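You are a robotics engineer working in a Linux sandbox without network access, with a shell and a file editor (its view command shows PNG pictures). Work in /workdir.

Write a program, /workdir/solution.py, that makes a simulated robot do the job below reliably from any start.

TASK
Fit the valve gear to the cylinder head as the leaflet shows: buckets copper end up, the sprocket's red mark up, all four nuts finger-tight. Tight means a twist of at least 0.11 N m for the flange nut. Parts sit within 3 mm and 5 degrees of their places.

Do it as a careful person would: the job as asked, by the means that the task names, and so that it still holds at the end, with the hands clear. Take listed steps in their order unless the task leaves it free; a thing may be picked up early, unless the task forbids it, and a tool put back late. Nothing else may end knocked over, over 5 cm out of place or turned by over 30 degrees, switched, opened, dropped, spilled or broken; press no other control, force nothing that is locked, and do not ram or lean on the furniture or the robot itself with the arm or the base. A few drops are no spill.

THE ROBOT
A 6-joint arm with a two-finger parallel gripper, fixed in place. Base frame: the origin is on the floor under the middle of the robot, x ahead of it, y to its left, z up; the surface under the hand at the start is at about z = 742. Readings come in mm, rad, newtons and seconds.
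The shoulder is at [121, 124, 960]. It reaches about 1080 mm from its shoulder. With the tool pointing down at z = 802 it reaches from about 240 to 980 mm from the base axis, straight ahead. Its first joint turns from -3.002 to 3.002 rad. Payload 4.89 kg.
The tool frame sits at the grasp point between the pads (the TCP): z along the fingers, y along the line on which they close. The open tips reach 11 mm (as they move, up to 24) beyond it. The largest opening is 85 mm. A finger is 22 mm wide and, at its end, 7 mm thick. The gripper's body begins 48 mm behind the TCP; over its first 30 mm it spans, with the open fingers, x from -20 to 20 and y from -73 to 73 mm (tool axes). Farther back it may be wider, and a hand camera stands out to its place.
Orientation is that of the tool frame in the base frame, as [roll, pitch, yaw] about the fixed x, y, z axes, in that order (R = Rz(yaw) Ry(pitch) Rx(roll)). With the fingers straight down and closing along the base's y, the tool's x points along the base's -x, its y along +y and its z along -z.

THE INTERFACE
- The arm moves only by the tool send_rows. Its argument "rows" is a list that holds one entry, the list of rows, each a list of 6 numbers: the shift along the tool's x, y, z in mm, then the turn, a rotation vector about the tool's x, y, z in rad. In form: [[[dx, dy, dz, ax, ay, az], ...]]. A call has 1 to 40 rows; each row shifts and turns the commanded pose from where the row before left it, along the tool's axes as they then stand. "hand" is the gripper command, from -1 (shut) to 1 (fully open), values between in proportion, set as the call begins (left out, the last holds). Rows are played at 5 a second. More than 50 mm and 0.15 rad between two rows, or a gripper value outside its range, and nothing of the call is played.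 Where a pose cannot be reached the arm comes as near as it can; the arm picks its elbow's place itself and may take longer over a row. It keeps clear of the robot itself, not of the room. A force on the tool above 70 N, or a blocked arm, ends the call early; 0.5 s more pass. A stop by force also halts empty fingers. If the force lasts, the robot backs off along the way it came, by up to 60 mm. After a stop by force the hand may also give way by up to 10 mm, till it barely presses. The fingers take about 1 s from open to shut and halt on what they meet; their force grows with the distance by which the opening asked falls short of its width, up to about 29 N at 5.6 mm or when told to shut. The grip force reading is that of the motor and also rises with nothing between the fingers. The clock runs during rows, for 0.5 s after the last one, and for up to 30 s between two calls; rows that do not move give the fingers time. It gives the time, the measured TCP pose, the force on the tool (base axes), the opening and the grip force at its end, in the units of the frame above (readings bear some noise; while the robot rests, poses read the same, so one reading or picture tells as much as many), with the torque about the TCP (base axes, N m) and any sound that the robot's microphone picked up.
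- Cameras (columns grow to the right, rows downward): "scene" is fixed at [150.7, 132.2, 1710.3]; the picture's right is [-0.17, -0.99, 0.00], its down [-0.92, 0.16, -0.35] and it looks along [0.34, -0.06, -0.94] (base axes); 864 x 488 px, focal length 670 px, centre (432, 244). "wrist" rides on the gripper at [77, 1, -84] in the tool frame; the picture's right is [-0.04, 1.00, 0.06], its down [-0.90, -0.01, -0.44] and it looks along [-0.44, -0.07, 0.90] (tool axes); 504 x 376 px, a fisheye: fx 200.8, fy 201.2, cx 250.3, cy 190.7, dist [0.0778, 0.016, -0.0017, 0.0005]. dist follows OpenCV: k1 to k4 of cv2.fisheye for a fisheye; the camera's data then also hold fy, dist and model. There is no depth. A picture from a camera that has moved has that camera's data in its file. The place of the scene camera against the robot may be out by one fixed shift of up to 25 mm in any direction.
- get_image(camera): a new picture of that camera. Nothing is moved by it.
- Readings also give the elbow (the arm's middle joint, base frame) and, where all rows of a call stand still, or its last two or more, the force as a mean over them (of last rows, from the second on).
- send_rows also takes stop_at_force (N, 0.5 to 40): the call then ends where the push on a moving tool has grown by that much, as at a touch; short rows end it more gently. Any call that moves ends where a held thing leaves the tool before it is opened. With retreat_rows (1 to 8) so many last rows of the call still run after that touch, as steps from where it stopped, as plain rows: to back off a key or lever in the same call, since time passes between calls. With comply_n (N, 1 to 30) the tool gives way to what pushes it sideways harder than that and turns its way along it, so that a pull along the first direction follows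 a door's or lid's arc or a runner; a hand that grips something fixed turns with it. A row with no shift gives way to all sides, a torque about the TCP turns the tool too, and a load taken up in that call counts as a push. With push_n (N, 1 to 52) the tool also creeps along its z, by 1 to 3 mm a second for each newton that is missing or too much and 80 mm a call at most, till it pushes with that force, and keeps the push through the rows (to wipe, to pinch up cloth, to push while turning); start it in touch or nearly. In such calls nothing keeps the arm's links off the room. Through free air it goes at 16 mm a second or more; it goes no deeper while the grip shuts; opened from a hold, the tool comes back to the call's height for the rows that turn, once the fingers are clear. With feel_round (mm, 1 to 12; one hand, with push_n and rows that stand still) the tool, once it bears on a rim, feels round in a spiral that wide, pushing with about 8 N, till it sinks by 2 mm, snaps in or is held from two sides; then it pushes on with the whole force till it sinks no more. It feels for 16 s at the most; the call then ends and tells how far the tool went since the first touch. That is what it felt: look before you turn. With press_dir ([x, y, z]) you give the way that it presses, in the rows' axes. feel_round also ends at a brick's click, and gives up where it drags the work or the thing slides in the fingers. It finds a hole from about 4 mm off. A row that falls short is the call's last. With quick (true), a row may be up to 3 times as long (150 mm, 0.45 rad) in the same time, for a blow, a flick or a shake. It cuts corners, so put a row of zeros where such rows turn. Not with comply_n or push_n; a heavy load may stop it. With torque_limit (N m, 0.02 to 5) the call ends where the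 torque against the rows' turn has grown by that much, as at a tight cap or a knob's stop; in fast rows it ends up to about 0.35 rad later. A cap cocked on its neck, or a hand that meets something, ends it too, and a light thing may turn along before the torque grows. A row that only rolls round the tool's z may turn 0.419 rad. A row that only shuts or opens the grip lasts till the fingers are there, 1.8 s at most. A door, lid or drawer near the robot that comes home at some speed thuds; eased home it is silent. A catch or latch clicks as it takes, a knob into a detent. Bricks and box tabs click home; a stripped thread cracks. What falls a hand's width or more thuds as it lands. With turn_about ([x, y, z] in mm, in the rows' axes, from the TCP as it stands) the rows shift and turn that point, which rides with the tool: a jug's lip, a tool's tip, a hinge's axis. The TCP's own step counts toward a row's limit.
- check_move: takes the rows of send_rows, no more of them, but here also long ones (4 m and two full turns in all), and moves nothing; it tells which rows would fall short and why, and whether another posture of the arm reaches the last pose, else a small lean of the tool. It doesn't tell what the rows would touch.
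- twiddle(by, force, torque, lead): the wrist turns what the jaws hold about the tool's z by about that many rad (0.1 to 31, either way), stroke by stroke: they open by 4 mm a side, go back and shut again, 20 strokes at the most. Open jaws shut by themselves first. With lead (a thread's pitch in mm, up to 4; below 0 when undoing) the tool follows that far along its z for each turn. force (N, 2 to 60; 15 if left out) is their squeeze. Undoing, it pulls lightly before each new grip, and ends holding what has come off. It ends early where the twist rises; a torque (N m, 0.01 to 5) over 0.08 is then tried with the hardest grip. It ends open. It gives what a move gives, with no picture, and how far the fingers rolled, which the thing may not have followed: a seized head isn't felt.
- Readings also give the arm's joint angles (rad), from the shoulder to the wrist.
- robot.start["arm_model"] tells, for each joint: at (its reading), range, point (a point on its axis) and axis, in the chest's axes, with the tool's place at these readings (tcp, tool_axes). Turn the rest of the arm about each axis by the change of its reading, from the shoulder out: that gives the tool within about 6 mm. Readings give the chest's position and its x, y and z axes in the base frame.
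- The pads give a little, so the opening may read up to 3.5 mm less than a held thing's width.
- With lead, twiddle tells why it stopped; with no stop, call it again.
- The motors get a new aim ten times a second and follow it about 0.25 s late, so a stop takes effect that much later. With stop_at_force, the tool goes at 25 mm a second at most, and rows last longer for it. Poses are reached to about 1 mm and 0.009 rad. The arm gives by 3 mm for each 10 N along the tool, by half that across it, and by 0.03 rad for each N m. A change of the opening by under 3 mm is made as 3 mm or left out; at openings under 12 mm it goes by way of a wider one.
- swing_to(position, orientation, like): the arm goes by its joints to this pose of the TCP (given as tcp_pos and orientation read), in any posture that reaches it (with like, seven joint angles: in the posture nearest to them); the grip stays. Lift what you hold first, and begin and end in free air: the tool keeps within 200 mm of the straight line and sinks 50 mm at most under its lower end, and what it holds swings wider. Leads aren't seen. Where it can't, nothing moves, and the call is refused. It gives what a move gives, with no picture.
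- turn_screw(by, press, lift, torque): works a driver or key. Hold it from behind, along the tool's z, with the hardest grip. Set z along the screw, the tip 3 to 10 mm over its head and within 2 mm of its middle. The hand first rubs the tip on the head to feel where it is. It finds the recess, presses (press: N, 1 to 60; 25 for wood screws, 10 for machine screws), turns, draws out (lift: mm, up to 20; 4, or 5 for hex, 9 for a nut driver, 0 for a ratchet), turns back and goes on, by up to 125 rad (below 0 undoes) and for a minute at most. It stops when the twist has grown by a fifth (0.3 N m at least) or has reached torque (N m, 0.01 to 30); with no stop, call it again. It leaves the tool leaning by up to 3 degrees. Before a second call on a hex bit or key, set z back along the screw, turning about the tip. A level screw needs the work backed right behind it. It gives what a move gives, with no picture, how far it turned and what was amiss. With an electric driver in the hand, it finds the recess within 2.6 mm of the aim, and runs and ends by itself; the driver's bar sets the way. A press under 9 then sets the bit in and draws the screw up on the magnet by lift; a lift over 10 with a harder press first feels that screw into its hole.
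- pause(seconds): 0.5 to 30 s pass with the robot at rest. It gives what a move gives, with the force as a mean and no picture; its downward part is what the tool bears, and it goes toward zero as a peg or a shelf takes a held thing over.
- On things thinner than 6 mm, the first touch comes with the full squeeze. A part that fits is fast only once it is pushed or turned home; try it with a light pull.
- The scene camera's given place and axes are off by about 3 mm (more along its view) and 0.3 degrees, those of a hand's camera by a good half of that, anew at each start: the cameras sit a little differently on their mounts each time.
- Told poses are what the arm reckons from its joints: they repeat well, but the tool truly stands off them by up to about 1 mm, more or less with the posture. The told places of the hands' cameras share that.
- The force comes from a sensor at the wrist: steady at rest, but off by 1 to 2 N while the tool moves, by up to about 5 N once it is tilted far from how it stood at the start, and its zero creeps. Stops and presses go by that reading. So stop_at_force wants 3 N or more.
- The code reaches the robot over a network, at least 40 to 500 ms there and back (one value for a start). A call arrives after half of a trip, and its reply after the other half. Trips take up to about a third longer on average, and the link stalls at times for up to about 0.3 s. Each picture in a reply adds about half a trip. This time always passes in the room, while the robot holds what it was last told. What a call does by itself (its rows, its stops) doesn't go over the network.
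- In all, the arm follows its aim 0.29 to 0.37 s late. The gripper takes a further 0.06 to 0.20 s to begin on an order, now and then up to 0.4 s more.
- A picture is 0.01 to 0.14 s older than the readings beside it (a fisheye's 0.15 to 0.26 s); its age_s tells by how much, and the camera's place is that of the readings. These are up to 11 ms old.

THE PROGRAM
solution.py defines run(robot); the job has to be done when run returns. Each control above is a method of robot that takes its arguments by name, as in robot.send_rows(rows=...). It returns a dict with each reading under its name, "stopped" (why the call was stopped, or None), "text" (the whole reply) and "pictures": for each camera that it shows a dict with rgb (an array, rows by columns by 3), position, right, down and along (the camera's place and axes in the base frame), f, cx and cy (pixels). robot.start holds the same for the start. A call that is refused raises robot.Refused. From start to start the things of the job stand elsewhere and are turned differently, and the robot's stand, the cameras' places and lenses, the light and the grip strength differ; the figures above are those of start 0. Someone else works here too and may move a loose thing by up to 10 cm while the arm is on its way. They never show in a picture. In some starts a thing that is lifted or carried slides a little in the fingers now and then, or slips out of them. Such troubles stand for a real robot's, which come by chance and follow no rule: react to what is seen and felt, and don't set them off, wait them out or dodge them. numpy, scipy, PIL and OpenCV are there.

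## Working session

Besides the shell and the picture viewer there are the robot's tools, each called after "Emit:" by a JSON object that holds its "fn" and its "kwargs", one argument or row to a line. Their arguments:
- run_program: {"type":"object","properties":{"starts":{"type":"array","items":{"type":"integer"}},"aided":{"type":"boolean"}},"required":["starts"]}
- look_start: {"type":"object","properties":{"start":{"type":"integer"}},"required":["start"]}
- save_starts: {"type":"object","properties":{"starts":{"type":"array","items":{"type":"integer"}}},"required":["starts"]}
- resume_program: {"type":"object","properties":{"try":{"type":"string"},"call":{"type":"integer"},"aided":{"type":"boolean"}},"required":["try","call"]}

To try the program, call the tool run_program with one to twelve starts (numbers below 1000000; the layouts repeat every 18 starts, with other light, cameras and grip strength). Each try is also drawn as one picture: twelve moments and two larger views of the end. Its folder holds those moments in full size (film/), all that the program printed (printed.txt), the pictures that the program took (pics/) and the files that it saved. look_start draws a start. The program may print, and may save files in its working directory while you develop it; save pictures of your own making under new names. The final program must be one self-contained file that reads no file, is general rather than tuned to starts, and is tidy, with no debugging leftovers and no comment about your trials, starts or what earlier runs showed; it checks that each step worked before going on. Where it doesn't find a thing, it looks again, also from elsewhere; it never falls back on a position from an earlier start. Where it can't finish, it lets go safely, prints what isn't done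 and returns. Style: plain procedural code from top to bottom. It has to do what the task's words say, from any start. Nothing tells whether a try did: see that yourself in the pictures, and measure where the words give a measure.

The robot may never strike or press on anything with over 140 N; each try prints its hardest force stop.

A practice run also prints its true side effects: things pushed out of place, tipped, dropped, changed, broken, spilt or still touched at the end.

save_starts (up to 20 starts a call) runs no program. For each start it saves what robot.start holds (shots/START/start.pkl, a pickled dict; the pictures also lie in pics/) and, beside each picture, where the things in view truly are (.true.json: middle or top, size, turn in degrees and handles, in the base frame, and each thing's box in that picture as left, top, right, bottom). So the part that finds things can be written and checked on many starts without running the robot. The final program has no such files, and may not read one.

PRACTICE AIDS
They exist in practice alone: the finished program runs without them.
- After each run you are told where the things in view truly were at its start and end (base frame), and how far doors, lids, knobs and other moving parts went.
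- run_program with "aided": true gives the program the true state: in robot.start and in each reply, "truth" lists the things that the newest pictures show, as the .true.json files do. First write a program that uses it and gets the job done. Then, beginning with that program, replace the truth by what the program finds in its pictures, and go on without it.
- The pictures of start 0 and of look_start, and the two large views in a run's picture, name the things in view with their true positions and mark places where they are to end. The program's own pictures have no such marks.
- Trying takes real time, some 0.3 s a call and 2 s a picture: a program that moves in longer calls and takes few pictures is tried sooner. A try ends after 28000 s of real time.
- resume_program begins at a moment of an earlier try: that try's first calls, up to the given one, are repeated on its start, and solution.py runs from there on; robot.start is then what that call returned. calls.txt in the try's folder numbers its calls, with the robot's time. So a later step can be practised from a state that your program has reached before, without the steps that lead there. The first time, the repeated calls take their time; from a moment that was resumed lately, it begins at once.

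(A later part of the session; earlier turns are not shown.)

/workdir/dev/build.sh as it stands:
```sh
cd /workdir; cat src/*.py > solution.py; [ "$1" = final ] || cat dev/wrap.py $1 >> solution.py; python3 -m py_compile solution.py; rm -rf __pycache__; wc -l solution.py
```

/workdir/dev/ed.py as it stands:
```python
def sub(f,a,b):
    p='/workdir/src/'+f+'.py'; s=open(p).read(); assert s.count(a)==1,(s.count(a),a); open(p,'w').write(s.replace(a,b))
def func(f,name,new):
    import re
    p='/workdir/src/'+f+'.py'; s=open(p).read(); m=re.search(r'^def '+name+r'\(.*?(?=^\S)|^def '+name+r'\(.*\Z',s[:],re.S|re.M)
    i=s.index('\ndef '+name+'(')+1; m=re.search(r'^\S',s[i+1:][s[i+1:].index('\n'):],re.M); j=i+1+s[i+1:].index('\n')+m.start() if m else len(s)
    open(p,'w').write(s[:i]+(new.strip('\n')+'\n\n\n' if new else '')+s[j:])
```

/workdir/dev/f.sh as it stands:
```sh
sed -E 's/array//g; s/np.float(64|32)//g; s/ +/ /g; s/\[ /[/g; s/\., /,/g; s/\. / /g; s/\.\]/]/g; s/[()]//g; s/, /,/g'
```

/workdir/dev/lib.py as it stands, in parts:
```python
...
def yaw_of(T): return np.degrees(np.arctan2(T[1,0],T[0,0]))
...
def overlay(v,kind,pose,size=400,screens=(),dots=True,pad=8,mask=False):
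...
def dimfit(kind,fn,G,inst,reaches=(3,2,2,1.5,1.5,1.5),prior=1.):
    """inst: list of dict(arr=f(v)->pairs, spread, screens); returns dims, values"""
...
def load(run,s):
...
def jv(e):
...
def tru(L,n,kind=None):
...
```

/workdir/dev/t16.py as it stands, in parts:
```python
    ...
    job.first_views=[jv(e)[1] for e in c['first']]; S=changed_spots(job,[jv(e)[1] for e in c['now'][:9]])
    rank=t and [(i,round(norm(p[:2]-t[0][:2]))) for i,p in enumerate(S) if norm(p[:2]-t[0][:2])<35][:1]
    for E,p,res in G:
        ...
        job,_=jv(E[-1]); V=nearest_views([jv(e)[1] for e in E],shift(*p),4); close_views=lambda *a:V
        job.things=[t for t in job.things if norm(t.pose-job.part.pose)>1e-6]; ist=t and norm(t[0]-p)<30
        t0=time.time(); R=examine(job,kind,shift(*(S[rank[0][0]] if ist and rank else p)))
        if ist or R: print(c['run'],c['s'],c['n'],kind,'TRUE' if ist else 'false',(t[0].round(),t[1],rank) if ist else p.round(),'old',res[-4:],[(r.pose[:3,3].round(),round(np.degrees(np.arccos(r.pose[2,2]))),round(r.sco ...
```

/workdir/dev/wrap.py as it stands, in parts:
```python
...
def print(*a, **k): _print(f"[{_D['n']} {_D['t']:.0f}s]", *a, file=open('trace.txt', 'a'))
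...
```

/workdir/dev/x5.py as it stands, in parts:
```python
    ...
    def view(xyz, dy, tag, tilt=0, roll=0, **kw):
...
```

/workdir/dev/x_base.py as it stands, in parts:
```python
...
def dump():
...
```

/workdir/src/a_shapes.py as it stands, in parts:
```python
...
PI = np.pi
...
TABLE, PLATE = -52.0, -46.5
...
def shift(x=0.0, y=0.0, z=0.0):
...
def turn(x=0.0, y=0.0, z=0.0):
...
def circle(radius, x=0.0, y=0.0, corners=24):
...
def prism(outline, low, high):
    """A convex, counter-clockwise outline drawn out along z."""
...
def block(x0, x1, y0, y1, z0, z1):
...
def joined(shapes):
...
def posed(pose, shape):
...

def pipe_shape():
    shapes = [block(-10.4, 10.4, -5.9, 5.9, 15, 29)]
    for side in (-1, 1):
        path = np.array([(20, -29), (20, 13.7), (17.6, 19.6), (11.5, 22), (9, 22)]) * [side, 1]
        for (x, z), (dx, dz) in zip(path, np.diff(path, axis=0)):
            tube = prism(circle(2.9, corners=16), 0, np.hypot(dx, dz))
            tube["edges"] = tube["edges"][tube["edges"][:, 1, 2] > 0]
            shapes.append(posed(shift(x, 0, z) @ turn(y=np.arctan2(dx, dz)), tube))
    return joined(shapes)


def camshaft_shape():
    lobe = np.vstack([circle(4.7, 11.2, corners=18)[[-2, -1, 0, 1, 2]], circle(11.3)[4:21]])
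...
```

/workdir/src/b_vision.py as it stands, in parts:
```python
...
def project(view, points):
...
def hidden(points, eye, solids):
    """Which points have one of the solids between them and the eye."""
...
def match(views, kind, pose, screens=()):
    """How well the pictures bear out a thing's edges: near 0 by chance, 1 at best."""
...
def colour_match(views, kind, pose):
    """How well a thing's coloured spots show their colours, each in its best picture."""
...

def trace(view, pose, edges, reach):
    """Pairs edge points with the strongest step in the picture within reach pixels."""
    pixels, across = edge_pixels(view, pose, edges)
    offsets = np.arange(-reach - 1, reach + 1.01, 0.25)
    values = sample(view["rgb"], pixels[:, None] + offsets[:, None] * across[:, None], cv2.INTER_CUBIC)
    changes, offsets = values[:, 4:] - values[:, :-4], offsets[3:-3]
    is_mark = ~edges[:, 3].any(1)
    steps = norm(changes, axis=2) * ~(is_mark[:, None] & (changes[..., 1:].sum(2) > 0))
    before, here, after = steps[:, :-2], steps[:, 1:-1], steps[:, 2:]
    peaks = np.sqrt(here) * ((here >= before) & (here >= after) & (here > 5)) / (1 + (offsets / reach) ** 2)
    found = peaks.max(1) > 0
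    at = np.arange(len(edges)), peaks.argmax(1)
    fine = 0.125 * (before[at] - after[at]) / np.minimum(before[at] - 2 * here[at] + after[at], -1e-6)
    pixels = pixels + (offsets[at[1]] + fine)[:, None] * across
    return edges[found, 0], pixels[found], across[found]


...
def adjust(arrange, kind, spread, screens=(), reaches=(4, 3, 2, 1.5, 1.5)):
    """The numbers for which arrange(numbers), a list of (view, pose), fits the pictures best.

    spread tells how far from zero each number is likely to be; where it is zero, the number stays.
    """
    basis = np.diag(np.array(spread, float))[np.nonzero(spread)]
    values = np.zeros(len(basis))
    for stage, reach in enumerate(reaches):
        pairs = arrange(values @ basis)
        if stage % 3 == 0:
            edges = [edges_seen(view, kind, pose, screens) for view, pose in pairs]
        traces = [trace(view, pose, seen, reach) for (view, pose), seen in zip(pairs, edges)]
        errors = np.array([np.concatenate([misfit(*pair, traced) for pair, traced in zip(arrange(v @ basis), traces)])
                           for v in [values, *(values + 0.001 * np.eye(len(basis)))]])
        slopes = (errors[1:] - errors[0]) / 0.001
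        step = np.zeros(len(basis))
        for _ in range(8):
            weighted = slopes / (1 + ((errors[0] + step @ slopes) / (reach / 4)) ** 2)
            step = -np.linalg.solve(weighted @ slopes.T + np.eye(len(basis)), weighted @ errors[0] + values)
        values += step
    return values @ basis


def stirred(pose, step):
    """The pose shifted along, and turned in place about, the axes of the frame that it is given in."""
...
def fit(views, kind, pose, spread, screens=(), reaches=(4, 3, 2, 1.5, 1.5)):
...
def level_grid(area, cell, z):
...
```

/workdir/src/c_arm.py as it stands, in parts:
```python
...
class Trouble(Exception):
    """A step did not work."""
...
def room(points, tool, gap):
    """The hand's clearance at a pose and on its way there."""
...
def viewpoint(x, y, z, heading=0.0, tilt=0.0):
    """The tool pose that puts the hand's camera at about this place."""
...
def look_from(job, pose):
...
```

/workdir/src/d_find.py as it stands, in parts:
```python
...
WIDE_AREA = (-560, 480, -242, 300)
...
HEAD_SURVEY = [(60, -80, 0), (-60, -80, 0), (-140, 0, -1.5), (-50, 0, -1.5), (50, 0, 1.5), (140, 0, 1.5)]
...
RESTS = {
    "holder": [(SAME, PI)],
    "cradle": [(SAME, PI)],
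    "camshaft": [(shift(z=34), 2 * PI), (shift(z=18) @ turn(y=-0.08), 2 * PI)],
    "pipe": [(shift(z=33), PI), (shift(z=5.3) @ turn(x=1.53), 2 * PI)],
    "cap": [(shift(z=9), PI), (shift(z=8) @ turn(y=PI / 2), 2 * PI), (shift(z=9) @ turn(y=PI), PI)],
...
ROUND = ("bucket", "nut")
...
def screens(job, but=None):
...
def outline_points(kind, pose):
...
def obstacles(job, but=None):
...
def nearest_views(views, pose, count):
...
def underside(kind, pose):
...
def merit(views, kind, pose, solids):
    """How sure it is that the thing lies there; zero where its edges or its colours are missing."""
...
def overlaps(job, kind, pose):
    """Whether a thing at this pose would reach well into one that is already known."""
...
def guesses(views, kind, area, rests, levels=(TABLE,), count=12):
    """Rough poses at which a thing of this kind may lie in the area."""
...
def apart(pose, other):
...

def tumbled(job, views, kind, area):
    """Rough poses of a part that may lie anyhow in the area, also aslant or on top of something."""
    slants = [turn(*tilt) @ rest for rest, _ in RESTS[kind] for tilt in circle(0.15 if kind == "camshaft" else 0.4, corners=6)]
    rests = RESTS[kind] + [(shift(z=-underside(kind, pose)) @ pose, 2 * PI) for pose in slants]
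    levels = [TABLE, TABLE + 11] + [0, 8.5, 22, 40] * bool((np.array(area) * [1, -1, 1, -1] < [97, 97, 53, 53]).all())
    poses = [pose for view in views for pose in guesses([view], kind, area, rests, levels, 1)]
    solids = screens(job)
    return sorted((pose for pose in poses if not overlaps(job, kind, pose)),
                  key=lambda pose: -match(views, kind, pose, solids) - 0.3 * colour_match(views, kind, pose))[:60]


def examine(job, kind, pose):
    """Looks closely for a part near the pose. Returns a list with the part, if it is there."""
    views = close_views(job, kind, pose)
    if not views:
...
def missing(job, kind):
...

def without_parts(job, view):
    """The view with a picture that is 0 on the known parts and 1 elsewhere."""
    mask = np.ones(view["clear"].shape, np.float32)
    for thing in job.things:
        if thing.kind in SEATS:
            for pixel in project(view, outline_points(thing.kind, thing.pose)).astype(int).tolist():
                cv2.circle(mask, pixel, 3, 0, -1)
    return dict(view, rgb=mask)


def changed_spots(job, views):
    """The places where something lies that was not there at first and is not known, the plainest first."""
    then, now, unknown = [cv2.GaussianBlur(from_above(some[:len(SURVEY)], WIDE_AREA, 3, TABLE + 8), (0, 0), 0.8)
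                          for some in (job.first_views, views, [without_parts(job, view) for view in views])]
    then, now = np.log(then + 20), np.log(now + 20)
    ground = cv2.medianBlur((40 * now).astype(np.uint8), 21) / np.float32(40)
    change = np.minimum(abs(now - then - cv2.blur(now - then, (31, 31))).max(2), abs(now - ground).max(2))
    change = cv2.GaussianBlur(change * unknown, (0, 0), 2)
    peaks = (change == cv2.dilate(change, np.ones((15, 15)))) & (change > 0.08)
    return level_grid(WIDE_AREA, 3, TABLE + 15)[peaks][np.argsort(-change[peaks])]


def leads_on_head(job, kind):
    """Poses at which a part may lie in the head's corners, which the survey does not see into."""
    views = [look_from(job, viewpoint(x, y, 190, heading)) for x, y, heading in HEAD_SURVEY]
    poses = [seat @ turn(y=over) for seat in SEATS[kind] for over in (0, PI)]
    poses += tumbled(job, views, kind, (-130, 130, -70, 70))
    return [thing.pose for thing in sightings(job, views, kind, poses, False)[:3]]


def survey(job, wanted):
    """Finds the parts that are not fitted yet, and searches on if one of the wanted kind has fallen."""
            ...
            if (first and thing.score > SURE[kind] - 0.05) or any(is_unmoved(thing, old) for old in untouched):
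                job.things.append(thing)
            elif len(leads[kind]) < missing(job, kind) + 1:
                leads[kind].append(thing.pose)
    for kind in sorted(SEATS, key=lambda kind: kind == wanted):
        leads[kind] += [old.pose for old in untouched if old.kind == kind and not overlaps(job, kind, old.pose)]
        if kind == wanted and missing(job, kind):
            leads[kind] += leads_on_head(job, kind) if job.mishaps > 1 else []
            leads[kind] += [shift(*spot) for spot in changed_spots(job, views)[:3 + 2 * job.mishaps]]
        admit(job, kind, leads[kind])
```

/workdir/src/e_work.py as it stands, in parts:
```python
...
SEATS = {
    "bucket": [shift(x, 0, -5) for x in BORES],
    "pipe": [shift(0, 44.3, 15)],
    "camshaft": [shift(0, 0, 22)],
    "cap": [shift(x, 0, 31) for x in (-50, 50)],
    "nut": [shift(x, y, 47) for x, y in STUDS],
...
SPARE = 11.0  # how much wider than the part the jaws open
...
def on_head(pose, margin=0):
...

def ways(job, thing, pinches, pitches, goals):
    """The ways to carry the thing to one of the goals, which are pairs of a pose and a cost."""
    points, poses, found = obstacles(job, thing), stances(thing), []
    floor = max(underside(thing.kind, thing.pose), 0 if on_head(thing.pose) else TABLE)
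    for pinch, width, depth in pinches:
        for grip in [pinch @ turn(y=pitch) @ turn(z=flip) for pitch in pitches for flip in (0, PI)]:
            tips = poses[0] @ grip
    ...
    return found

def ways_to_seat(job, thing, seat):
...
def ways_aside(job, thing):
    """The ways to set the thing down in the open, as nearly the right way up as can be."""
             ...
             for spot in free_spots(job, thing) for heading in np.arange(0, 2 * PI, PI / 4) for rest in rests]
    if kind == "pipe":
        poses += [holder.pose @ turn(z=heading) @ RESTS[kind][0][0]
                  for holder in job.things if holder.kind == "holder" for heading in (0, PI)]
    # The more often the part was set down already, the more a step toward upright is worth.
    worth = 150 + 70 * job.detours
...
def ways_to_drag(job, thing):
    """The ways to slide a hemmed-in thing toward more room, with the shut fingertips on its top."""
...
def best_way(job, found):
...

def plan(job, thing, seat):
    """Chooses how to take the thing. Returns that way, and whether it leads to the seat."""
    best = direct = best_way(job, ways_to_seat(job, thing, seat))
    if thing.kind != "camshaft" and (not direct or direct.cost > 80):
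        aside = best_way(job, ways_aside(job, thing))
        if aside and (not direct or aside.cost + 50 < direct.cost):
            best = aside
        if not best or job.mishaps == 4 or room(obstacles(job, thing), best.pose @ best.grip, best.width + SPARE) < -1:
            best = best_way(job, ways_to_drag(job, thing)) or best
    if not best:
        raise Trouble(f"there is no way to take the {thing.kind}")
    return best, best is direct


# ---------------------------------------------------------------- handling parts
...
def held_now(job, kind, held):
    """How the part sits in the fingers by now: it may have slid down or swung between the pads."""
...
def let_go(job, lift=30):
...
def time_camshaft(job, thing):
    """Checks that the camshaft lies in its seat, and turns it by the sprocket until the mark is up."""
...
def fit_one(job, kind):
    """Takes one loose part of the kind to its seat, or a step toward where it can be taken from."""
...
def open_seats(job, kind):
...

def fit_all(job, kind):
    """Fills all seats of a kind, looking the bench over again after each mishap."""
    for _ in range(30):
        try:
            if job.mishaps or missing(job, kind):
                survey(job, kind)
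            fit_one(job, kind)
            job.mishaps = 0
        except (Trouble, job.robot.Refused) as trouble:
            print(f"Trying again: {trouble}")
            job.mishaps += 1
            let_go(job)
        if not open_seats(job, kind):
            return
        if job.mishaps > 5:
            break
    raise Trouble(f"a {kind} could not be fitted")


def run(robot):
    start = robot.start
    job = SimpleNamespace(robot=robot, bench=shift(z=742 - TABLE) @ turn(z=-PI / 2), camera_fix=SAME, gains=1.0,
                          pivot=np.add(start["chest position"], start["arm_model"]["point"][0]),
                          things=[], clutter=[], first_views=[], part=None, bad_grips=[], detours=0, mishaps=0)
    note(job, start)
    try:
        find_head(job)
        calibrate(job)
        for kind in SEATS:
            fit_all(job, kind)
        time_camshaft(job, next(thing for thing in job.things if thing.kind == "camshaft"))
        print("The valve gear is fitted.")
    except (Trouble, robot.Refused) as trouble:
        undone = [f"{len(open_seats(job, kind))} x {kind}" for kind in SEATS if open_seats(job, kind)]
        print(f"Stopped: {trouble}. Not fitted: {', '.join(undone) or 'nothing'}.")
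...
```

```bash
cd /workdir && cat > dev/t18.py <<'E'
exec(open('/workdir/dev/lib.py').read())
import re
C=[]
for run,s,n in [(16,36,306),(16,37,364),(16,37,393),(16,37,470),(16,53,242),(16,53,275),(17,100,212),(18,101,233),(18,101,306),(18,101,333),(18,101,410),(19,36,352),(19,36,380),(19,37,264),(19,37,469)]:
    L=load(run,s); l=[l for l in open(f'runs/{run:03d}_start{s}/trace.txt') if l.startswith(f'[{n} ') and 'examine pipe' in l][0]
    a,b=re.findall(r'\[([^\]]*)\]',l.split('->')[1])[:2]
    P=shift(*map(float,a.split())); P[:3,:3]=Rotation.from_euler('xyz',list(map(float,b.split())),degrees=True).as_matrix()
    E=[e for e in L.values() if 'pics' in e and e['n']<=n][-4:]
    C.append((run,s,n,P,E,tru(L,n,'pipe')))
pickle.dump(C,open('dev/pipes.pkl','wb'))
E
python3 dev/t18.py; cat > dev/t19.py <<'E'
exec(open('/workdir/dev/lib.py').read())
C=pickle.load(open('dev/pipes.pkl','rb'))
def fn(bx,by,z0,z1,r,rt,end,X,kx,kz):
    shapes = [block(-bx, bx, -by, by, z0, z1)]
    for side in (-1, 1):
        path = np.array([(X, -17.5), (X, 13.7), (kx, kz), (11.5, 22), (9, 22)]) * [side, 1]
        for (x, z), (dx, dz) in zip(path, np.diff(path, axis=0)):
            tube = prism(circle(r, corners=16), 0, np.hypot(dx, dz))
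            tube["edges"] = tube["edges"][tube["edges"][:, 1, 2] > 0]
            shapes.append(posed(shift(x, 0, z) @ turn(y=np.arctan2(dx, dz)), tube))
        shapes.append(prism(circle(rt, X*side, corners=16), end, -16))
    return joined(shapes)
G=dict(bx=10.3,by=5.8,z0=14.7,z1=29.1,r=2.4,rt=1.9,end=-28.7,X=20,kx=17.6,kz=19.6)
inst=[]
for run,s,n,P,E,T in C:
    V=[jv(e)[1] for e in E]; P=shift(*P[:2,3],-47.1)@turn(z=np.radians(yaw_of(P)))@turn(x=1.5)
    inst.append(dict(arr=lambda v,V=V,P=P:[(w,stirred(P,v)) for w in V],spread=[3,3,.4,.002,.002,.1],P=P,V=V,T=T))
G,vals=dimfit('pipe',fn,G,inst)
for i,v,c in zip(inst,vals,C):
    P=stirred(i['P'],v); Q=fit(i['V'],'pipe',c[3],[3,3,4,.2,.2,.1])
    print(c[:3],P[:3,3],round(yaw_of(P),1),round(match(i['V'],'pipe',P),2),'free',Q[:3,3],Rotation.from_matrix(Q[:3,:3]).as_euler('xyz',degrees=True).round(1),i['T'] and i['T'][0][1:])
E
python3 dev/t19.py
```

```text
3 0.702 | 2 0.5 | 2 0.468 | 1.5 0.447 | 1.5 0.434 | 1.5 0.425 | {'bx': 10.53, 'by': 4.89, 'z0': 13.96, 'z1': 29.35, 'r': 1.94, 'rt': 1.87, 'end': -27.59, 'X': 20.07, 'kx': 17.42, 'kz': 19.5}
(16, 36, 306) [-339.46   34.51  -46.02] 81.2 0.7 free [-339.42   34.46  -45.69] [86.9  0.2 81.3] (array([-338.6,   34.6,  -46.2]), 81, 86)
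(16, 37, 364) [-136.67 -104.91  -45.73] 80.7 0.69 free [-136.71 -104.89  -45.52] [86.6  0.1 80.7] (array([-136.1, -105.4,  -46. ]), -99, 86)
(16, 37, 393) [-269.47   10.21  -45.6 ] 135.4 0.68 free [-269.53   10.22  -45.17] [ 86.6  -0.1 135.2] (array([-268.7,   10.8,  -45.5]), -45, 86)
(16, 37, 470) [-269.46    8.99  -45.52] 137.3 0.68 free [-269.49    9.    -45.19] [ 86.5  -0.1 137.2] (array([-268.7,    9.4,  -45.5]), -43, 86)
(16, 53, 242) [ 60.95 107.32 -45.86] -145.0 0.68 free [ 60.95 107.3  -45.46] [  86.8   -0.6 -144.8] (array([ 59.9, 108.2, -45.9]), -145, 86)
(16, 53, 275) [-189.27  -39.25  -45.99] -135.1 0.68 free [-189.26  -39.29  -45.83] [  86.7    0.1 -135.1] (array([-190.5,  -39.4,  -46.2]), -135, 86)
(17, 100, 212) [-197.19  -98.35  -45.82] 176.9 0.65 free [-196.97  -98.47  -44.4 ] [ 90.3   0.6 177.3] []
(18, 101, 233) [-144.46  -86.34  -45.82] 135.7 0.63 free [-144.41  -86.4   -45.33] [ 86.5   0.8 135.9] (array([-143.5,  -86.8,  -46.3]), -44, 86)
(18, 101, 306) [-129.45 -100.81  -45.51] 138.2 0.65 free [-129.57 -100.72  -44.87] [ 86.9  -0.4 138. ] (array([-128. , -101. ,  -46.3]), -41, 86)
(18, 101, 333) [-269.59   19.81  -45.34] -179.1 0.65 free [-269.65   19.8   -44.86] [  87.2   -0.1 -179.3] (array([-268.7,   20.7,  -46.2]), 1, 86)
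(18, 101, 410) [-250.93  -50.76  -45.5 ] 151.4 0.66 free [-250.82  -50.84  -44.88] [ 86.7  -0.4 151.6] (array([-249.9,  -50.6,  -46.2]), -28, 86)
(19, 36, 352) [ 76.27 106.77 -46.12] -8.6 0.69 free [ 76.28 106.78 -45.88] [86.1  0.2 -8.6] (array([ 76.6, 105.8, -45.9]), -9, 86)
(19, 36, 380) [-269.71   20.82  -46.24] 45.0 0.7 free [-269.65   20.87  -45.99] [86.9  0.2 45.1] (array([-268.6,   20.8,  -46. ]), 44, 86)
(19, 37, 264) [-269.36   10.09  -45.42] 135.6 0.68 free [-269.36   10.08  -45.14] [ 86.2   0.1 135.7] (array([-268.7,   10.6,  -45.8]), -45, 86)
(19, 37, 469) [-269.37    9.84  -45.24] 137.4 0.68 free [-269.39    9.81  -44.83] [ 86.4  -0.2 137.4] (array([-268.7,   10.6,  -45.8]), -43, 86)
```

```bash
cd /workdir && sed -e 's/V=\[jv(e)\[1\] for e in E\];/V=[jv(e)[1] for e in E]; V=[dict(v,rgb=v["rgb"]-K*v["rgb"].mean(2,keepdims=True)) for v in V];/' -e 's/^C=pickle/K=np.float32(sys.argv[1]);C=pickle/' dev/t19.py > dev/t19b.py && (python3 dev/t19b.py 1.0 | cut -c1-150 > /tmp/a.txt & python3 dev/t19b.py 0.8 | cut -c1-220 > /tmp/b.txt; wait; cat /tmp/a.txt /tmp/b.txt | sed -E 's/ +/ /g; s/\(array.*//')
```

```text
3 0.58 | 2 0.289 | 2 0.255 | 1.5 0.244 | 1.5 0.255 | 1.5 0.251 | {'bx': 10.64, 'by': 4.95, 'z0': 13.17, 'z1': 28.71, 'r': 2.63, 'rt': 2.52, 'end': -28
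(16, 36, 306) [-338.72 34.28 -46.41] 81.1 0.71 free [-338.65 34.26 -46.3 ] [86.1 0.1 81.2] 
(16, 37, 364) [-135.83 -105.07 -46.03] 80.8 0.68 free [-135.75 -105.08 -45.94] [85.9 -0. 80.7] 
(16, 37, 393) [-269.05 10.74 -45.67] 135.2 0.68 free [-269.01 10.77 -45.58] [ 85.9 -0.1 135.2] 
(16, 37, 470) [-269.06 9.58 -45.68] 137.0 0.68 free [-269.02 9.6 -45.61] [ 85.5 0.1 136.9] 
(16, 53, 242) [ 60.47 107.89 -46.1 ] -144.8 0.69 free [ 60.46 107.92 -45.93] [ 85.9 0.1 -144.9] 
(16, 53, 275) [-189.84 -38.83 -46.5 ] -135.0 0.69 free [-189.87 -38.78 -46.45] [ 85.9 0.1 -135. ] 
(17, 100, 212) [-197.28 -97.78 -45.44] 177.0 0.65 free [-197.33 -97.54 -45. ] [ 89.6 0.1 176.9] []
(18, 101, 233) [-144.04 -85.94 -45.8 ] 135.5 0.64 free [-144. -85.9 -45.56] [ 85.6 0.4 135.5] 
(18, 101, 306) [-129.07 -100.43 -45.5 ] 138.2 0.65 free [-129.01 -100.35 -45.15] [ 86. -0.1 138.1] 
(18, 101, 333) [-269.85 20.58 -45.74] -179.2 0.65 free [-269.83 20.66 -45.49] [ 86.4 -0.3 -179.1] 
(18, 101, 410) [-250.73 -50.15 -45.59] 151.4 0.66 free [-250.68 -50.1 -45.45] [ 85.6 -0. 151.4] 
(19, 36, 352) [ 76.18 106.05 -46.38] -8.6 0.69 free [ 76.13 105.89 -46.18] [85.3 0.2 -8.8] 
(19, 36, 380) [-269.27 20.11 -46.41] 45.0 0.72 free [-269.22 20.09 -46.31] [86.2 -0.1 45. ] 
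(19, 37, 264) [-268.94 10.69 -45.51] 135.4 0.68 free [-268.88 10.73 -45.34] [ 86. 0.2 135.4] 
(19, 37, 469) [-268.95 10.42 -45.42] 137.2 0.68 free [-268.89 10.44 -45.26] [ 85.7 0.1 137.2] 
3 0.573 | 2 0.322 | 2 0.282 | 1.5 0.272 | 1.5 0.266 | 1.5 0.262 | {'bx': 10.57, 'by': 4.97, 'z0': 13.79, 'z1': 29.24, 'r': 2.51, 'rt': 2.31, 'end': -27.87, 'X': 20.06, 'kx': 17.74, 'kz': 19.14}
(16, 36, 306) [-339.31 34.4 -46.36] 81.1 0.79 free [-339.33 34.39 -46.18] [86.5 0.2 81.1] 
(16, 37, 364) [-136.4 -104.98 -45.98] 80.7 0.76 free [-136.41 -104.97 -45.76] [86.3 0.2 80.8] 
(16, 37, 393) [-269.43 10.34 -45.65] 135.2 0.76 free [-269.44 10.33 -45.52] [ 86. -0.1 135.2] 
(16, 37, 470) [-269.43 9.15 -45.69] 137.0 0.76 free [-269.43 9.12 -45.56] [ 85.8 0. 137. ] 
(16, 53, 242) [ 60.84 107.41 -45.98] -144.9 0.77 free [ 60.85 107.43 -45.77] [ 86.2 -0. -144.9] 
(16, 53, 275) [-189.39 -39.18 -46.33] -134.9 0.77 free [-189.38 -39.2 -46.28] [ 86.1 -0.1 -134.9] 
(17, 100, 212) [-197.26 -98.2 -45.69] 177.0 0.73 free [-197.27 -98.13 -44.87] [ 89.5 -0.3 177. ] []
(18, 101, 233) [-144.38 -86.31 -45.8 ] 135.6 0.71 free [-144.41 -86.3 -45.5 ] [ 86.3 0.4 135.5] 
(18, 101, 306) [-129.37 -100.8 -45.51] 138.1 0.73 free [-129.39 -100.77 -45.1 ] [ 86.7 0.2 138. ] 
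(18, 101, 333) [-269.84 20.01 -45.63] -179.2 0.73 free [-269.85 19.99 -45.42] [ 86.5 -0.4 -179.2] 
(18, 101, 410) [-250.93 -50.63 -45.52] 151.3 0.74 free [-250.93 -50.62 -45.36] [ 86.1 -0.1 151.3] 
(19, 36, 352) [ 76.24 106.6 -46.31] -8.6 0.77 free [ 76.22 106.55 -46.15] [85.3 0.1 -8.7] 
(19, 36, 380) [-269.68 20.55 -46.31] 45.1 0.79 free [-269.68 20.56 -46.16] [86.7 0.1 45.1] 
(19, 37, 264) [-269.33 10.29 -45.5 ] 135.4 0.76 free [-269.3 10.3 -45.35] [ 86. 0.1 135.4] 
(19, 37, 469) [-269.32 10. -45.39] 137.3 0.76 free [-269.29 9.97 -45.23] [ 86. -0. 137.3] 
```

```bash
cd /workdir && cp -r src src_019 && cat > dev/q.py <<'E'
from ed import *
func('a_shapes','pipe_shape','''
def pipe_shape():
    shapes = [block(-10.5, 10.5, -5.6, 5.6, 14, 29)]
    for side in (-1, 1):
        path = np.array([(20, -17), (20, 13.7), (17.7, 19.2), (11.5, 22), (9, 22)]) * [side, 1]
        for (x, z), (dx, dz) in zip(path, np.diff(path, axis=0)):
            tube = prism(circle(2.6, corners=16), 0, np.hypot(dx, dz))
            tube["edges"] = tube["edges"][tube["edges"][:, 1, 2] > 0]
            shapes.append(posed(shift(x, 0, z) @ turn(y=np.arctan2(dx, dz)), tube))
        shapes.append(prism(circle(2.3, 20 * side, corners=16), -28, -16))
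    return joined(shapes)
''')
sub('b_vision','''def trace(view, pose, edges, reach):
    """Pairs edge points with the strongest step in the picture within reach pixels."""''','''def trace(view, kind, pose, edges, reach):
    """Pairs edge points with the strongest step in the picture within reach pixels."""''')
sub('b_vision','''    changes, offsets = values[:, 4:]''','''    if kind == "pipe":
        # The tube's sheen is a greater step in brightness than its outline, so go by colour.
        values -= 0.8 * values.mean(2, keepdims=True)
    changes, offsets = values[:, 4:]''')
sub('b_vision','trace(view, pose, seen, reach)','trace(view, kind, pose, seen, reach)')
sub('d_find','(shift(z=5.3) @ turn(x=1.53), 2 * PI)','(shift(z=6) @ turn(x=1.5), 2 * PI)')
E
cd dev && python3 q.py && cd .. && cat > dev/t20.py <<'E'
exec(open('/workdir/dev/lib.py').read())
C={c[:3]:c for c in pickle.load(open('dev/pipes.pkl','rb'))}
eu=lambda Q:Rotation.from_matrix(Q[:3,:3]).as_euler('xyz',degrees=True).round(1)
ims=[]
for key,a,b in [((19,37,264),265,437),((19,37,469),470,620),((18,101,333),334,378),((18,101,410),411,425),((19,36,380),381,400),((16,37,393),394,440)]:
    c=C[key]; L=load(*key[:2]); V=[jv(e)[1] for e in c[4]]; P=fit(V,'pipe',c[3],[3,3,4,.2,.2,.1]); held=None; print(key,P[:3,3],eu(P))
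    for e in L.values():
        if a<=e['n']<=b and 'pics' in e and 43<e['job']['gap']<48:
            j,v=jv(e); hv=dict(v,eye=inv(j.tool)@v['eye']); hand_view=lambda job:hv
            if held is None: held=inv(j.tool)@P; held[1,3]=0; held=fit([hv],'pipe',held,[.7,.3,.3,.003,.01,.003])
            else: held=held_now(j,'pipe',held); ims.append(overlay(hv,'pipe',held,330,mask=True,pad=20))
            W=j.tool@held; print('  ',e['n'],W[:3,3],eu(W),round(match([hv],'pipe',held),2),tru(L,e['n'],'pipe')[0][1:] if tru(L,e['n'],'pipe') else None, 'cam',j.tool[2,0].round(1))
ims=[ims[i] for i in (0,4,5,9,10,-5,-4,-1)]
cv2.imwrite('v/a.png',np.vstack([np.hstack(ims[:4]),np.hstack(ims[4:])]))
E
python3 dev/t20.py | sh dev/f.sh
```

```text
19,37,264 [-269.27 10.28 -45.4 ] [86.5 0.3 135.3]
 274 [-269.34 10.4 -45.45] [86.5 0.3 135.3] 0.6 [-268.7,10.6,-45.8],-45,86 cam -0.6
 276 [-205.1 -146.61 13.87] [-5 -1.3 2.6] 0.65 [-205.3,-147 ,13.8],-177,5 cam 0.8
 301 [-205.09 -147.55 13.22] [-3.4 -1.3 1.8] 0.64 [-206 ,-147.7,13.8],-178,4 cam 0.8
 332 [-205.31 -147.18 12.33] [-3.8 -0.4 1 ] 0.62 [-206 ,-147.7,12.8],-178,4 cam 0.8
 366 [-205.2 -146.96 13.09] [-1.4 -0.1 0.9] 0.65 [-205.3,-147 ,13.8],-179,2 cam 0.8
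 402 [-205.2 -146.36 13.35] [-0.8 0.5 -0.2] 0.68 [-206 ,-146.3,14.8],180,1 cam 0.8
 433 [-268.92 8.64 -23.91] [90.9 -0.3 137.2] 0.66 [-267.2,9.1,-23.8],-42,90 cam -0.6
19,37,469 [-269.27 10.02 -45.31] [86.3 0 137.3]
 481 [-268.65 9.84 -45.53] [86.5 0 137.3] 0.62 [-268 ,9.9,-45.8],-42,86 cam -0.5
 483 [-204.54 -146.49 13.16] [-3.5 -0.6 3.9] 0.65 [-205.3,-147 ,13.8],-176,4 cam 0.8
 514 [-206.08 -147.17 12.91] [-3.3 -0.5 1.7] 0.66 [-206 ,-147.7,12.8],-178,3 cam 0.8
 548 [-204.92 -146.82 12.38] [-1.3 0.5 -0.1] 0.68 [-205.3,-147 ,12.8],180,2 cam 0.8
 584 [-206.44 -145.84 13.07] [-0.8 0.5 -0.3] 0.67 [-206.7,-145.6,13.8],180,1 cam 0.8
 616 [-205.46 -144.73 13.35] [-0.1 0.2 -0.2] 0.67 [-206 ,-144.8,13.8],180,0 cam 0.8
18,101,333 [-269.84 20.05 -45.47] [86.8 -0.3 -179.2]
 347 [-267.91 20.21 -45.72] [86.7 -0.3 -179.1] 0.78 [-267.3,20.8,-46.2],2,86 cam 0.7
 349 [-205.42 -142.76 14.2 ] [-3.6 -0.2 177.1] 0.79 [-204.6,-143.4,14.8],-2,4 cam -0.7
 355 [-205.09 -142.44 13.44] [-1.4 -0.9 177 ] 0.78 [-204.6,-143.4,13.8],-2,2 cam -0.7
 361 [-205.13 -143.75 13.87] [0.9 0 176.6] 0.77 [-204.5,-144.8,14.8],-2,1 cam -0.6
 368 [-204.77 -144.2 13.72] [1.2 -0.1 177.2] 0.78 [-204.5,-144.8,13.8],-1,2 cam -0.6
 373 [-204.96 -143.86 14.06] [1.1 0.2 177.8] 0.78 [-204.5,-144.8,14.8],0,2 cam -0.6
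18,101,410 [-250.94 -50.6 -45.51] [86.4 0 151.4]
 420 [-251.45 -49.96 -45.71] [86.4 -0 151.3] 0.73 [-250.6,-49.9,-46.2],-29,86 cam -0.5
 422 [-205.23 -144.09 13.62] [2.1 0.7 -0.1] 0.66 [-205.3,-144.1,14.8],180,2 cam 0.8
19,36,380 [-269.64 20.49 -46.24] [86.8 -0.1 45 ]
 392 [-269.61 20.7 -46.26] [86.4 -0 45 ] 0.62 [-268.6,20.8,-46 ],45,86 cam -0.5
 394 [-205.83 -145.09 13.8 ] [-0.5 0.5 0.1] 0.63 [-204.8,-144.3,14.3],0,1 cam 0.8
16,37,393 [-269.41 10.33 -45.62] [86.4 0 135.1]
 403 [-269.01 9.86 -45.63] [86.2 0 135.2] 0.66 [-268 ,10.1,-45.5],-44,86 cam -0.5
 405 [-204.56 -144.23 12.29] [2.4 -0.3 -1.7] 0.67 [-205.4,-144 ,13.1],179,2 cam 0.8
 409 [-206.42 -144.73 13.15] [0.1 0.7 -0.4] 0.69 [-206.9,-144 ,14.1],180,1 cam 0.9
 418 [-206.43 -144.59 12.74] [0.1 0.8 -0.2] 0.68 [-206.9,-144 ,14.1],180,1 cam 0.9
 425 [-206.09 -145.96 13.82] [-0.8 0.3 0 ] 0.7 [-206.8,-145.4,14.1],180,1 cam 0.9
 431 [-206.18 -144.11 13.13] [-1.1 1 -0.5] 0.7 [-206.9,-144 ,14.1],180,2 cam 0.9
 436 [-269.58 9.19 -24.98] [86.4 -0 136.1] 0.72 [-267.9,10 ,-25.5],-44,86 cam -0.5
```

View /workdir/v/a.png

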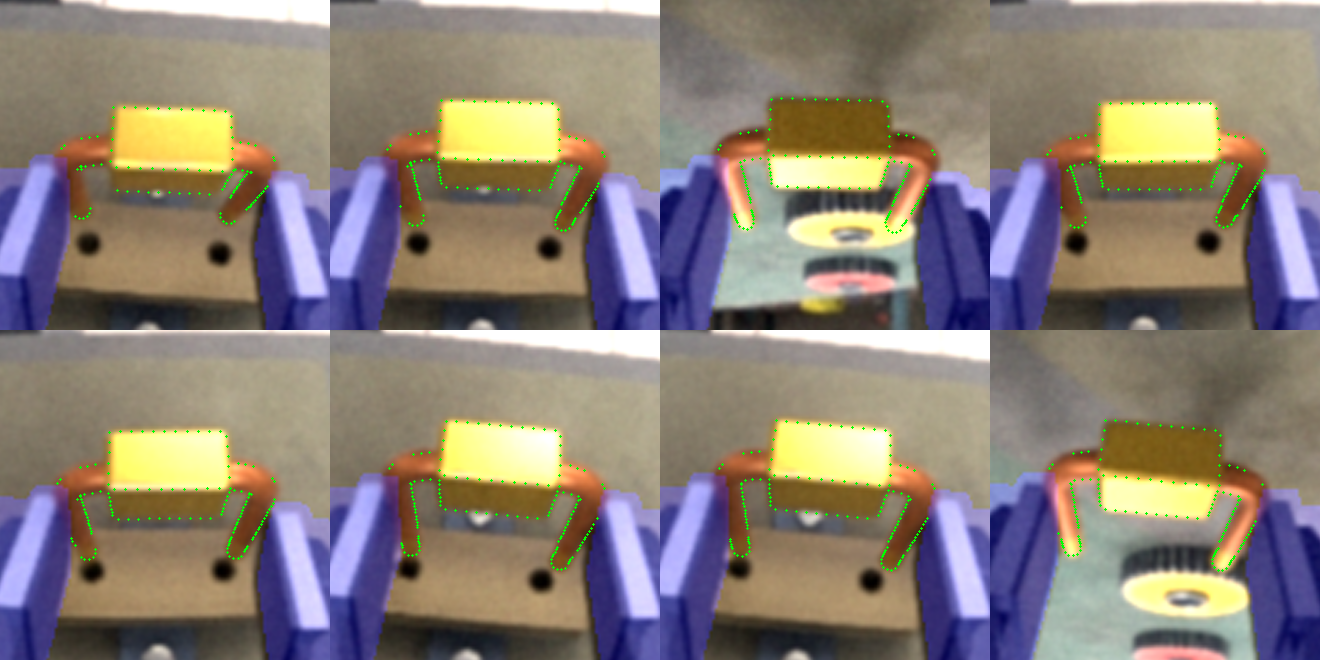

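```bash
cd /workdir && cat > dev/q.py <<'E'
from ed import *
func('d_find','tumbled','''
def tumbled(job, views, kind, area):
    """Rough poses of a part that may lie anyhow in the area, also aslant or on top of something."""
    slants = [turn(x=tilt) @ turn(z=spin) for tilt in np.linspace(0, PI, 9)
              for spin in np.linspace(0, PI, 1 + int(7.9 * np.sin(tilt) * (kind not in ROUND)), endpoint=False)]
    if kind == "camshaft":
        slants = [turn(y=tilt) for tilt in (-0.4, -0.22, 0.12, 0.3)]
    rests = RESTS[kind] + [(shift(z=-underside(kind, pose)) @ pose, 2 * PI) for pose in slants]
    levels = [TABLE, TABLE + 11] + [0, 8.5, 22, 40] * bool((np.array(area) * [1, -1, 1, -1] < [97, 97, 53, 53]).all())
    poses = [pose for view in views for pose in guesses([view], kind, area, rests, levels, 1)]
    solids = screens(job)
    return sorted((pose for pose in poses if not overlaps(job, kind, pose)),
                  key=lambda pose: -match(views, kind, pose, solids) - 0.3 * colour_match(views, kind, pose))[:60]
''')
func('d_find','without_parts','''
def without_parts(job, view):
    """The view with a picture that is 0 on the known parts and 1 elsewhere."""
    mask = np.ones(view["clear"].shape, np.float32)
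    for thing in job.things:
        pixels = project(view, outline_points(thing.kind, thing.pose)).astype(np.int32)
        for pixel in pixels.tolist() if thing.kind in SEATS else ():
            cv2.circle(mask, pixel, 3, 0, -1)
        if thing.kind in ROUND:
            cv2.fillConvexPoly(mask, cv2.convexHull(pixels), 0)
    return dict(view, rgb=mask)
''')
sub('d_find','''    return level_grid(WIDE_AREA, 3, TABLE + 15)[peaks][np.argsort(-change[peaks])]
''','''    spots = [shift(*spot) for spot in level_grid(WIDE_AREA, 3, TABLE)[peaks][np.argsort(-change[peaks])]]
    return [shift(z=(10 - TABLE) * on_head(spot, -15)) @ spot for spot in spots]
''')
sub('d_find','[shift(*spot) for spot in changed_spots(job, views)[:3 + 2 * job.mishaps]]','[spot @ RESTS[kind][0][0] for spot in changed_spots(job, views)[:3 + 2 * job.mishaps]]')
sub('d_find','''def leads_on_head(job, kind):
    """Poses at which a part may lie in the head's corners, which the survey does not see into."""
    views = [look_from(job, viewpoint(x, y, 190, heading)) for x, y, heading in HEAD_SURVEY]
''','''def head_views(job):
    return [look_from(job, viewpoint(x, y, 190, heading)) for x, y, heading in HEAD_SURVEY]


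def leads_on_head(job, kind):
    """Poses at which a part may lie in the head's corners, which the survey does not see into."""
    views = head_views(job)
''')
func('e_work','plan','''
def plan(job, thing, seat):
    """Chooses how to take the thing. Returns that way, and whether it leads to the seat."""
    best = direct = best_way(job, ways_to_seat(job, thing, seat))
    if thing.kind != "camshaft" and (not direct or direct.cost > 80):
        aside = best_way(job, ways_aside(job, thing))
        if aside and (not direct or aside.cost + 50 < direct.cost):
            best = aside
        if not best or job.mishaps == 4 or room(obstacles(job, thing), best.pose @ best.grip, best.width + SPARE) < -1:
            best = best_way(job, ways_to_drag(job, thing)) or best
    if not best:
        raise Trouble(f"there is no way to take the {thing.kind}")
    return best, best is direct
''')
sub('e_work','''def ways(job, thing, pinches, pitches, goals):
    """The ways to carry the thing to one of the goals, which are pairs of a pose and a cost."""
''','''def is_roofed(job, thing):
    """Whether lifting the thing would lift something else."""
    points = outline_points(thing.kind, thing.pose)
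    points[:, 2] = points[:, 2].max() + 2
    return hidden(points, thing.pose[:3, 3] + [0, 0, 1000], screens(job, thing)).mean() > 0.4


def ways(job, thing, pinches, pitches, goals):
    """The ways to carry the thing to one of the goals, which are pairs of a pose and a cost."""
    if is_roofed(job, thing):
        return []
''')
func('e_work','fit_all','''
def fit_all(job, kind):
    """Fills all seats of a kind, looking the bench over again after each mishap."""
    for _ in range(30):
        if not open_seats(job, kind):
            return
        if job.mishaps > 5:
            break
        try:
            if job.mishaps or missing(job, kind):
                survey(job, kind)
            fit_one(job, kind)
            job.mishaps = 0
        except (Trouble, job.robot.Refused) as trouble:
            print(f"Trying again: {trouble}")
            job.mishaps += 1
            let_go(job)
    raise Trouble(f"a {kind} could not be fitted")


def inspect(job):
    """Looks the finished head over, and strikes off a pipe or nut that no longer shows at its seat."""
    time_camshaft(job, next(thing for thing in job.things if thing.kind == "camshaft"))
    views = head_views(job)
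    for thing in [thing for thing in job.things if thing.kind in ("pipe", "nut")]:
        near, solids = nearest_views(views, thing.pose, 4), screens(job, thing)
        pose = fit(near, thing.kind, thing.pose, [1, 1, 2, 0, 0, 0], solids)
        print("   inspect", thing.kind, (pose - thing.pose)[:3, 3], round(merit(near, thing.kind, pose, solids), 2))
        if not merit(near, thing.kind, pose, solids) or apart(pose, thing.pose) > 3:
            job.things = [other for other in job.things if other is not thing]
''')
sub('e_work','''        for kind in SEATS:
            fit_all(job, kind)
        time_camshaft(job, next(thing for thing in job.things if thing.kind == "camshaft"))
''','''        for kind in SEATS:
            fit_all(job, kind)
        inspect(job)
        for kind in SEATS:
            fit_all(job, kind)
''')
E
cd dev && python3 q.py && cd .. && python3 - <<'E'
s=open('dev/t16.py').read()
s=s.replace("enumerate(S) if","enumerate([q[:3,3] for q in S]) if").replace("shift(*(S[rank[0][0]] if ist and rank else p))","S[rank[0][0]]@RESTS[kind][0][0] if ist and rank else shift(*p)").replace("ist=t and norm(t[0]-p)<30","ist=t and norm((t[0]-p)[:2])<35")
open('dev/t16.py','w').write(s)
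E
(python3 dev/t16.py 0 '1[89]_*' > /tmp/a.txt 2>&1 & timeout 560 python3 dev/t16.py 1 '1[89]_*' > /tmp/b.txt 2>&1; wait; cat /tmp/a.txt /tmp/b.txt | sh dev/f.sh)
```

```text
18 101 201 pipe TRUE [-144,-87,-46],86,[0,22] old 0.95 [[-144,-86,-46],87,0.95] 24s
18 48 257 cap TRUE [141,-108,-43],90,[0,17] old 0.90 [[141,-108,-44],90,0.9] 21s
19 100 48 bucket TRUE [-205,-20,-38],90,[0,3] old 0.90 [[-204,-19,-39],90,0.89] 5s
19 36 521 nut TRUE [66,-139,-44],0,[1,4] old 0.96 [[66,-140,-45],1,0.96] 3s
19 36 86 bucket TRUE [-243,186,-38],0,[0,15] old 1.06 [[-243,186,-39],1,1.06] 5s
19 36 86 bucket TRUE [-243,186,-38],0,[0,15] old 0.93 [] 3s
19 37 205 pipe TRUE [-15,3,16],93,[0,23] old 0.97 [[-15,4,17],94,0.99] 53s
19 37 778 cap TRUE [39,44,8],180,[0,22] old 0.92 [[39,43,10],179,0.92] 48s
19 42 260 pipe TRUE [1,-13,32],167,[2,7] old hing [[0,-13,31],168,0.85] 53s
19 42 683 cap TRUE [238,-103,-43],90,[1,22] old 0.93 [[238,-103,-44],89,0.94] 23s
19 42 939 nut false [1 45 8] old 0.83 [[1,45,7],179,0.84] 6s
19 42 939 nut false [-23 -146 -37] old 0.93 [[-24,-143,-39],2,0.93] 3s
19 44 201 bucket TRUE [-253,-65,-38],90,[0,4] old 0.86 [[-254,-65,-39],91,0.87] 5s
19 44 52 bucket TRUE [-123,150,-38],90,[0,1] old 0.70 [[-123,150,-40],90,0.7] 4s
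18 101 106 bucket TRUE [-168,120,-38],90,[0,2] old 0.93 [[-169,120,-39],88,0.93] 5s
18 101 378 pipe TRUE [-250,-51,-46],86,[0,20] old 0.96 [[-251,-51,-45],86,0.97] 23s
19 100 210 pipe TRUE [-187,-179,-27],119,[0,16] old hing [[-187,-179,-26],119,0.93] 24s
19 100 210 pipe false [-200 -146 -37] old hing [[-187,-179,-26],119,0.94] 22s
19 36 320 pipe TRUE [77,106,-46],86,[0,21] old 1.03 [[76,107,-46],86,1.05] 22s
19 36 566 nut TRUE [-25,-162,-38],99,[2,6] old 0.76 [[-25,-161,-38],99,0.76] 3s
19 36 566 nut false [-14 64 -37] old 0.69 [[-2,51,14],72,0.68] 5s
19 37 1015 nut TRUE [-129,-140,-45],0,[0,2] old 1.01 [[-130,-140,-44],0,1.01] 3s
19 37 1015 nut false [-49 -101 -45] old 0.80 [[-49,-100,-44],93,0.77] 3s
19 37 48 bucket TRUE [-194,-43,-38],90,[0,1] old 0.96 [[-194,-43,-38],90,0.95] 4s
19 37 970 nut TRUE [-48,-100,-44],94,[1,2] old 0.80 [[-49,-100,-43],94,0.78] 3s
19 42 48 bucket TRUE [-218,-65,-38],90,[0,18] old 0.84 [[-218,-65,-39],90,0.84] 5s
19 44 159 bucket TRUE [-180,-1,-38],90,[0,3] old 0.87 [[-181,-1,-39],93,0.87] 5s
19 44 349 pipe TRUE [-231,-57,-22],180,[0,2] old hing [[-231,-58,-23],179,0.9] 25s
```

```bash
cd /workdir && sh dev/build.sh dev/x6.py
```

```text
1478 solution.py
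```

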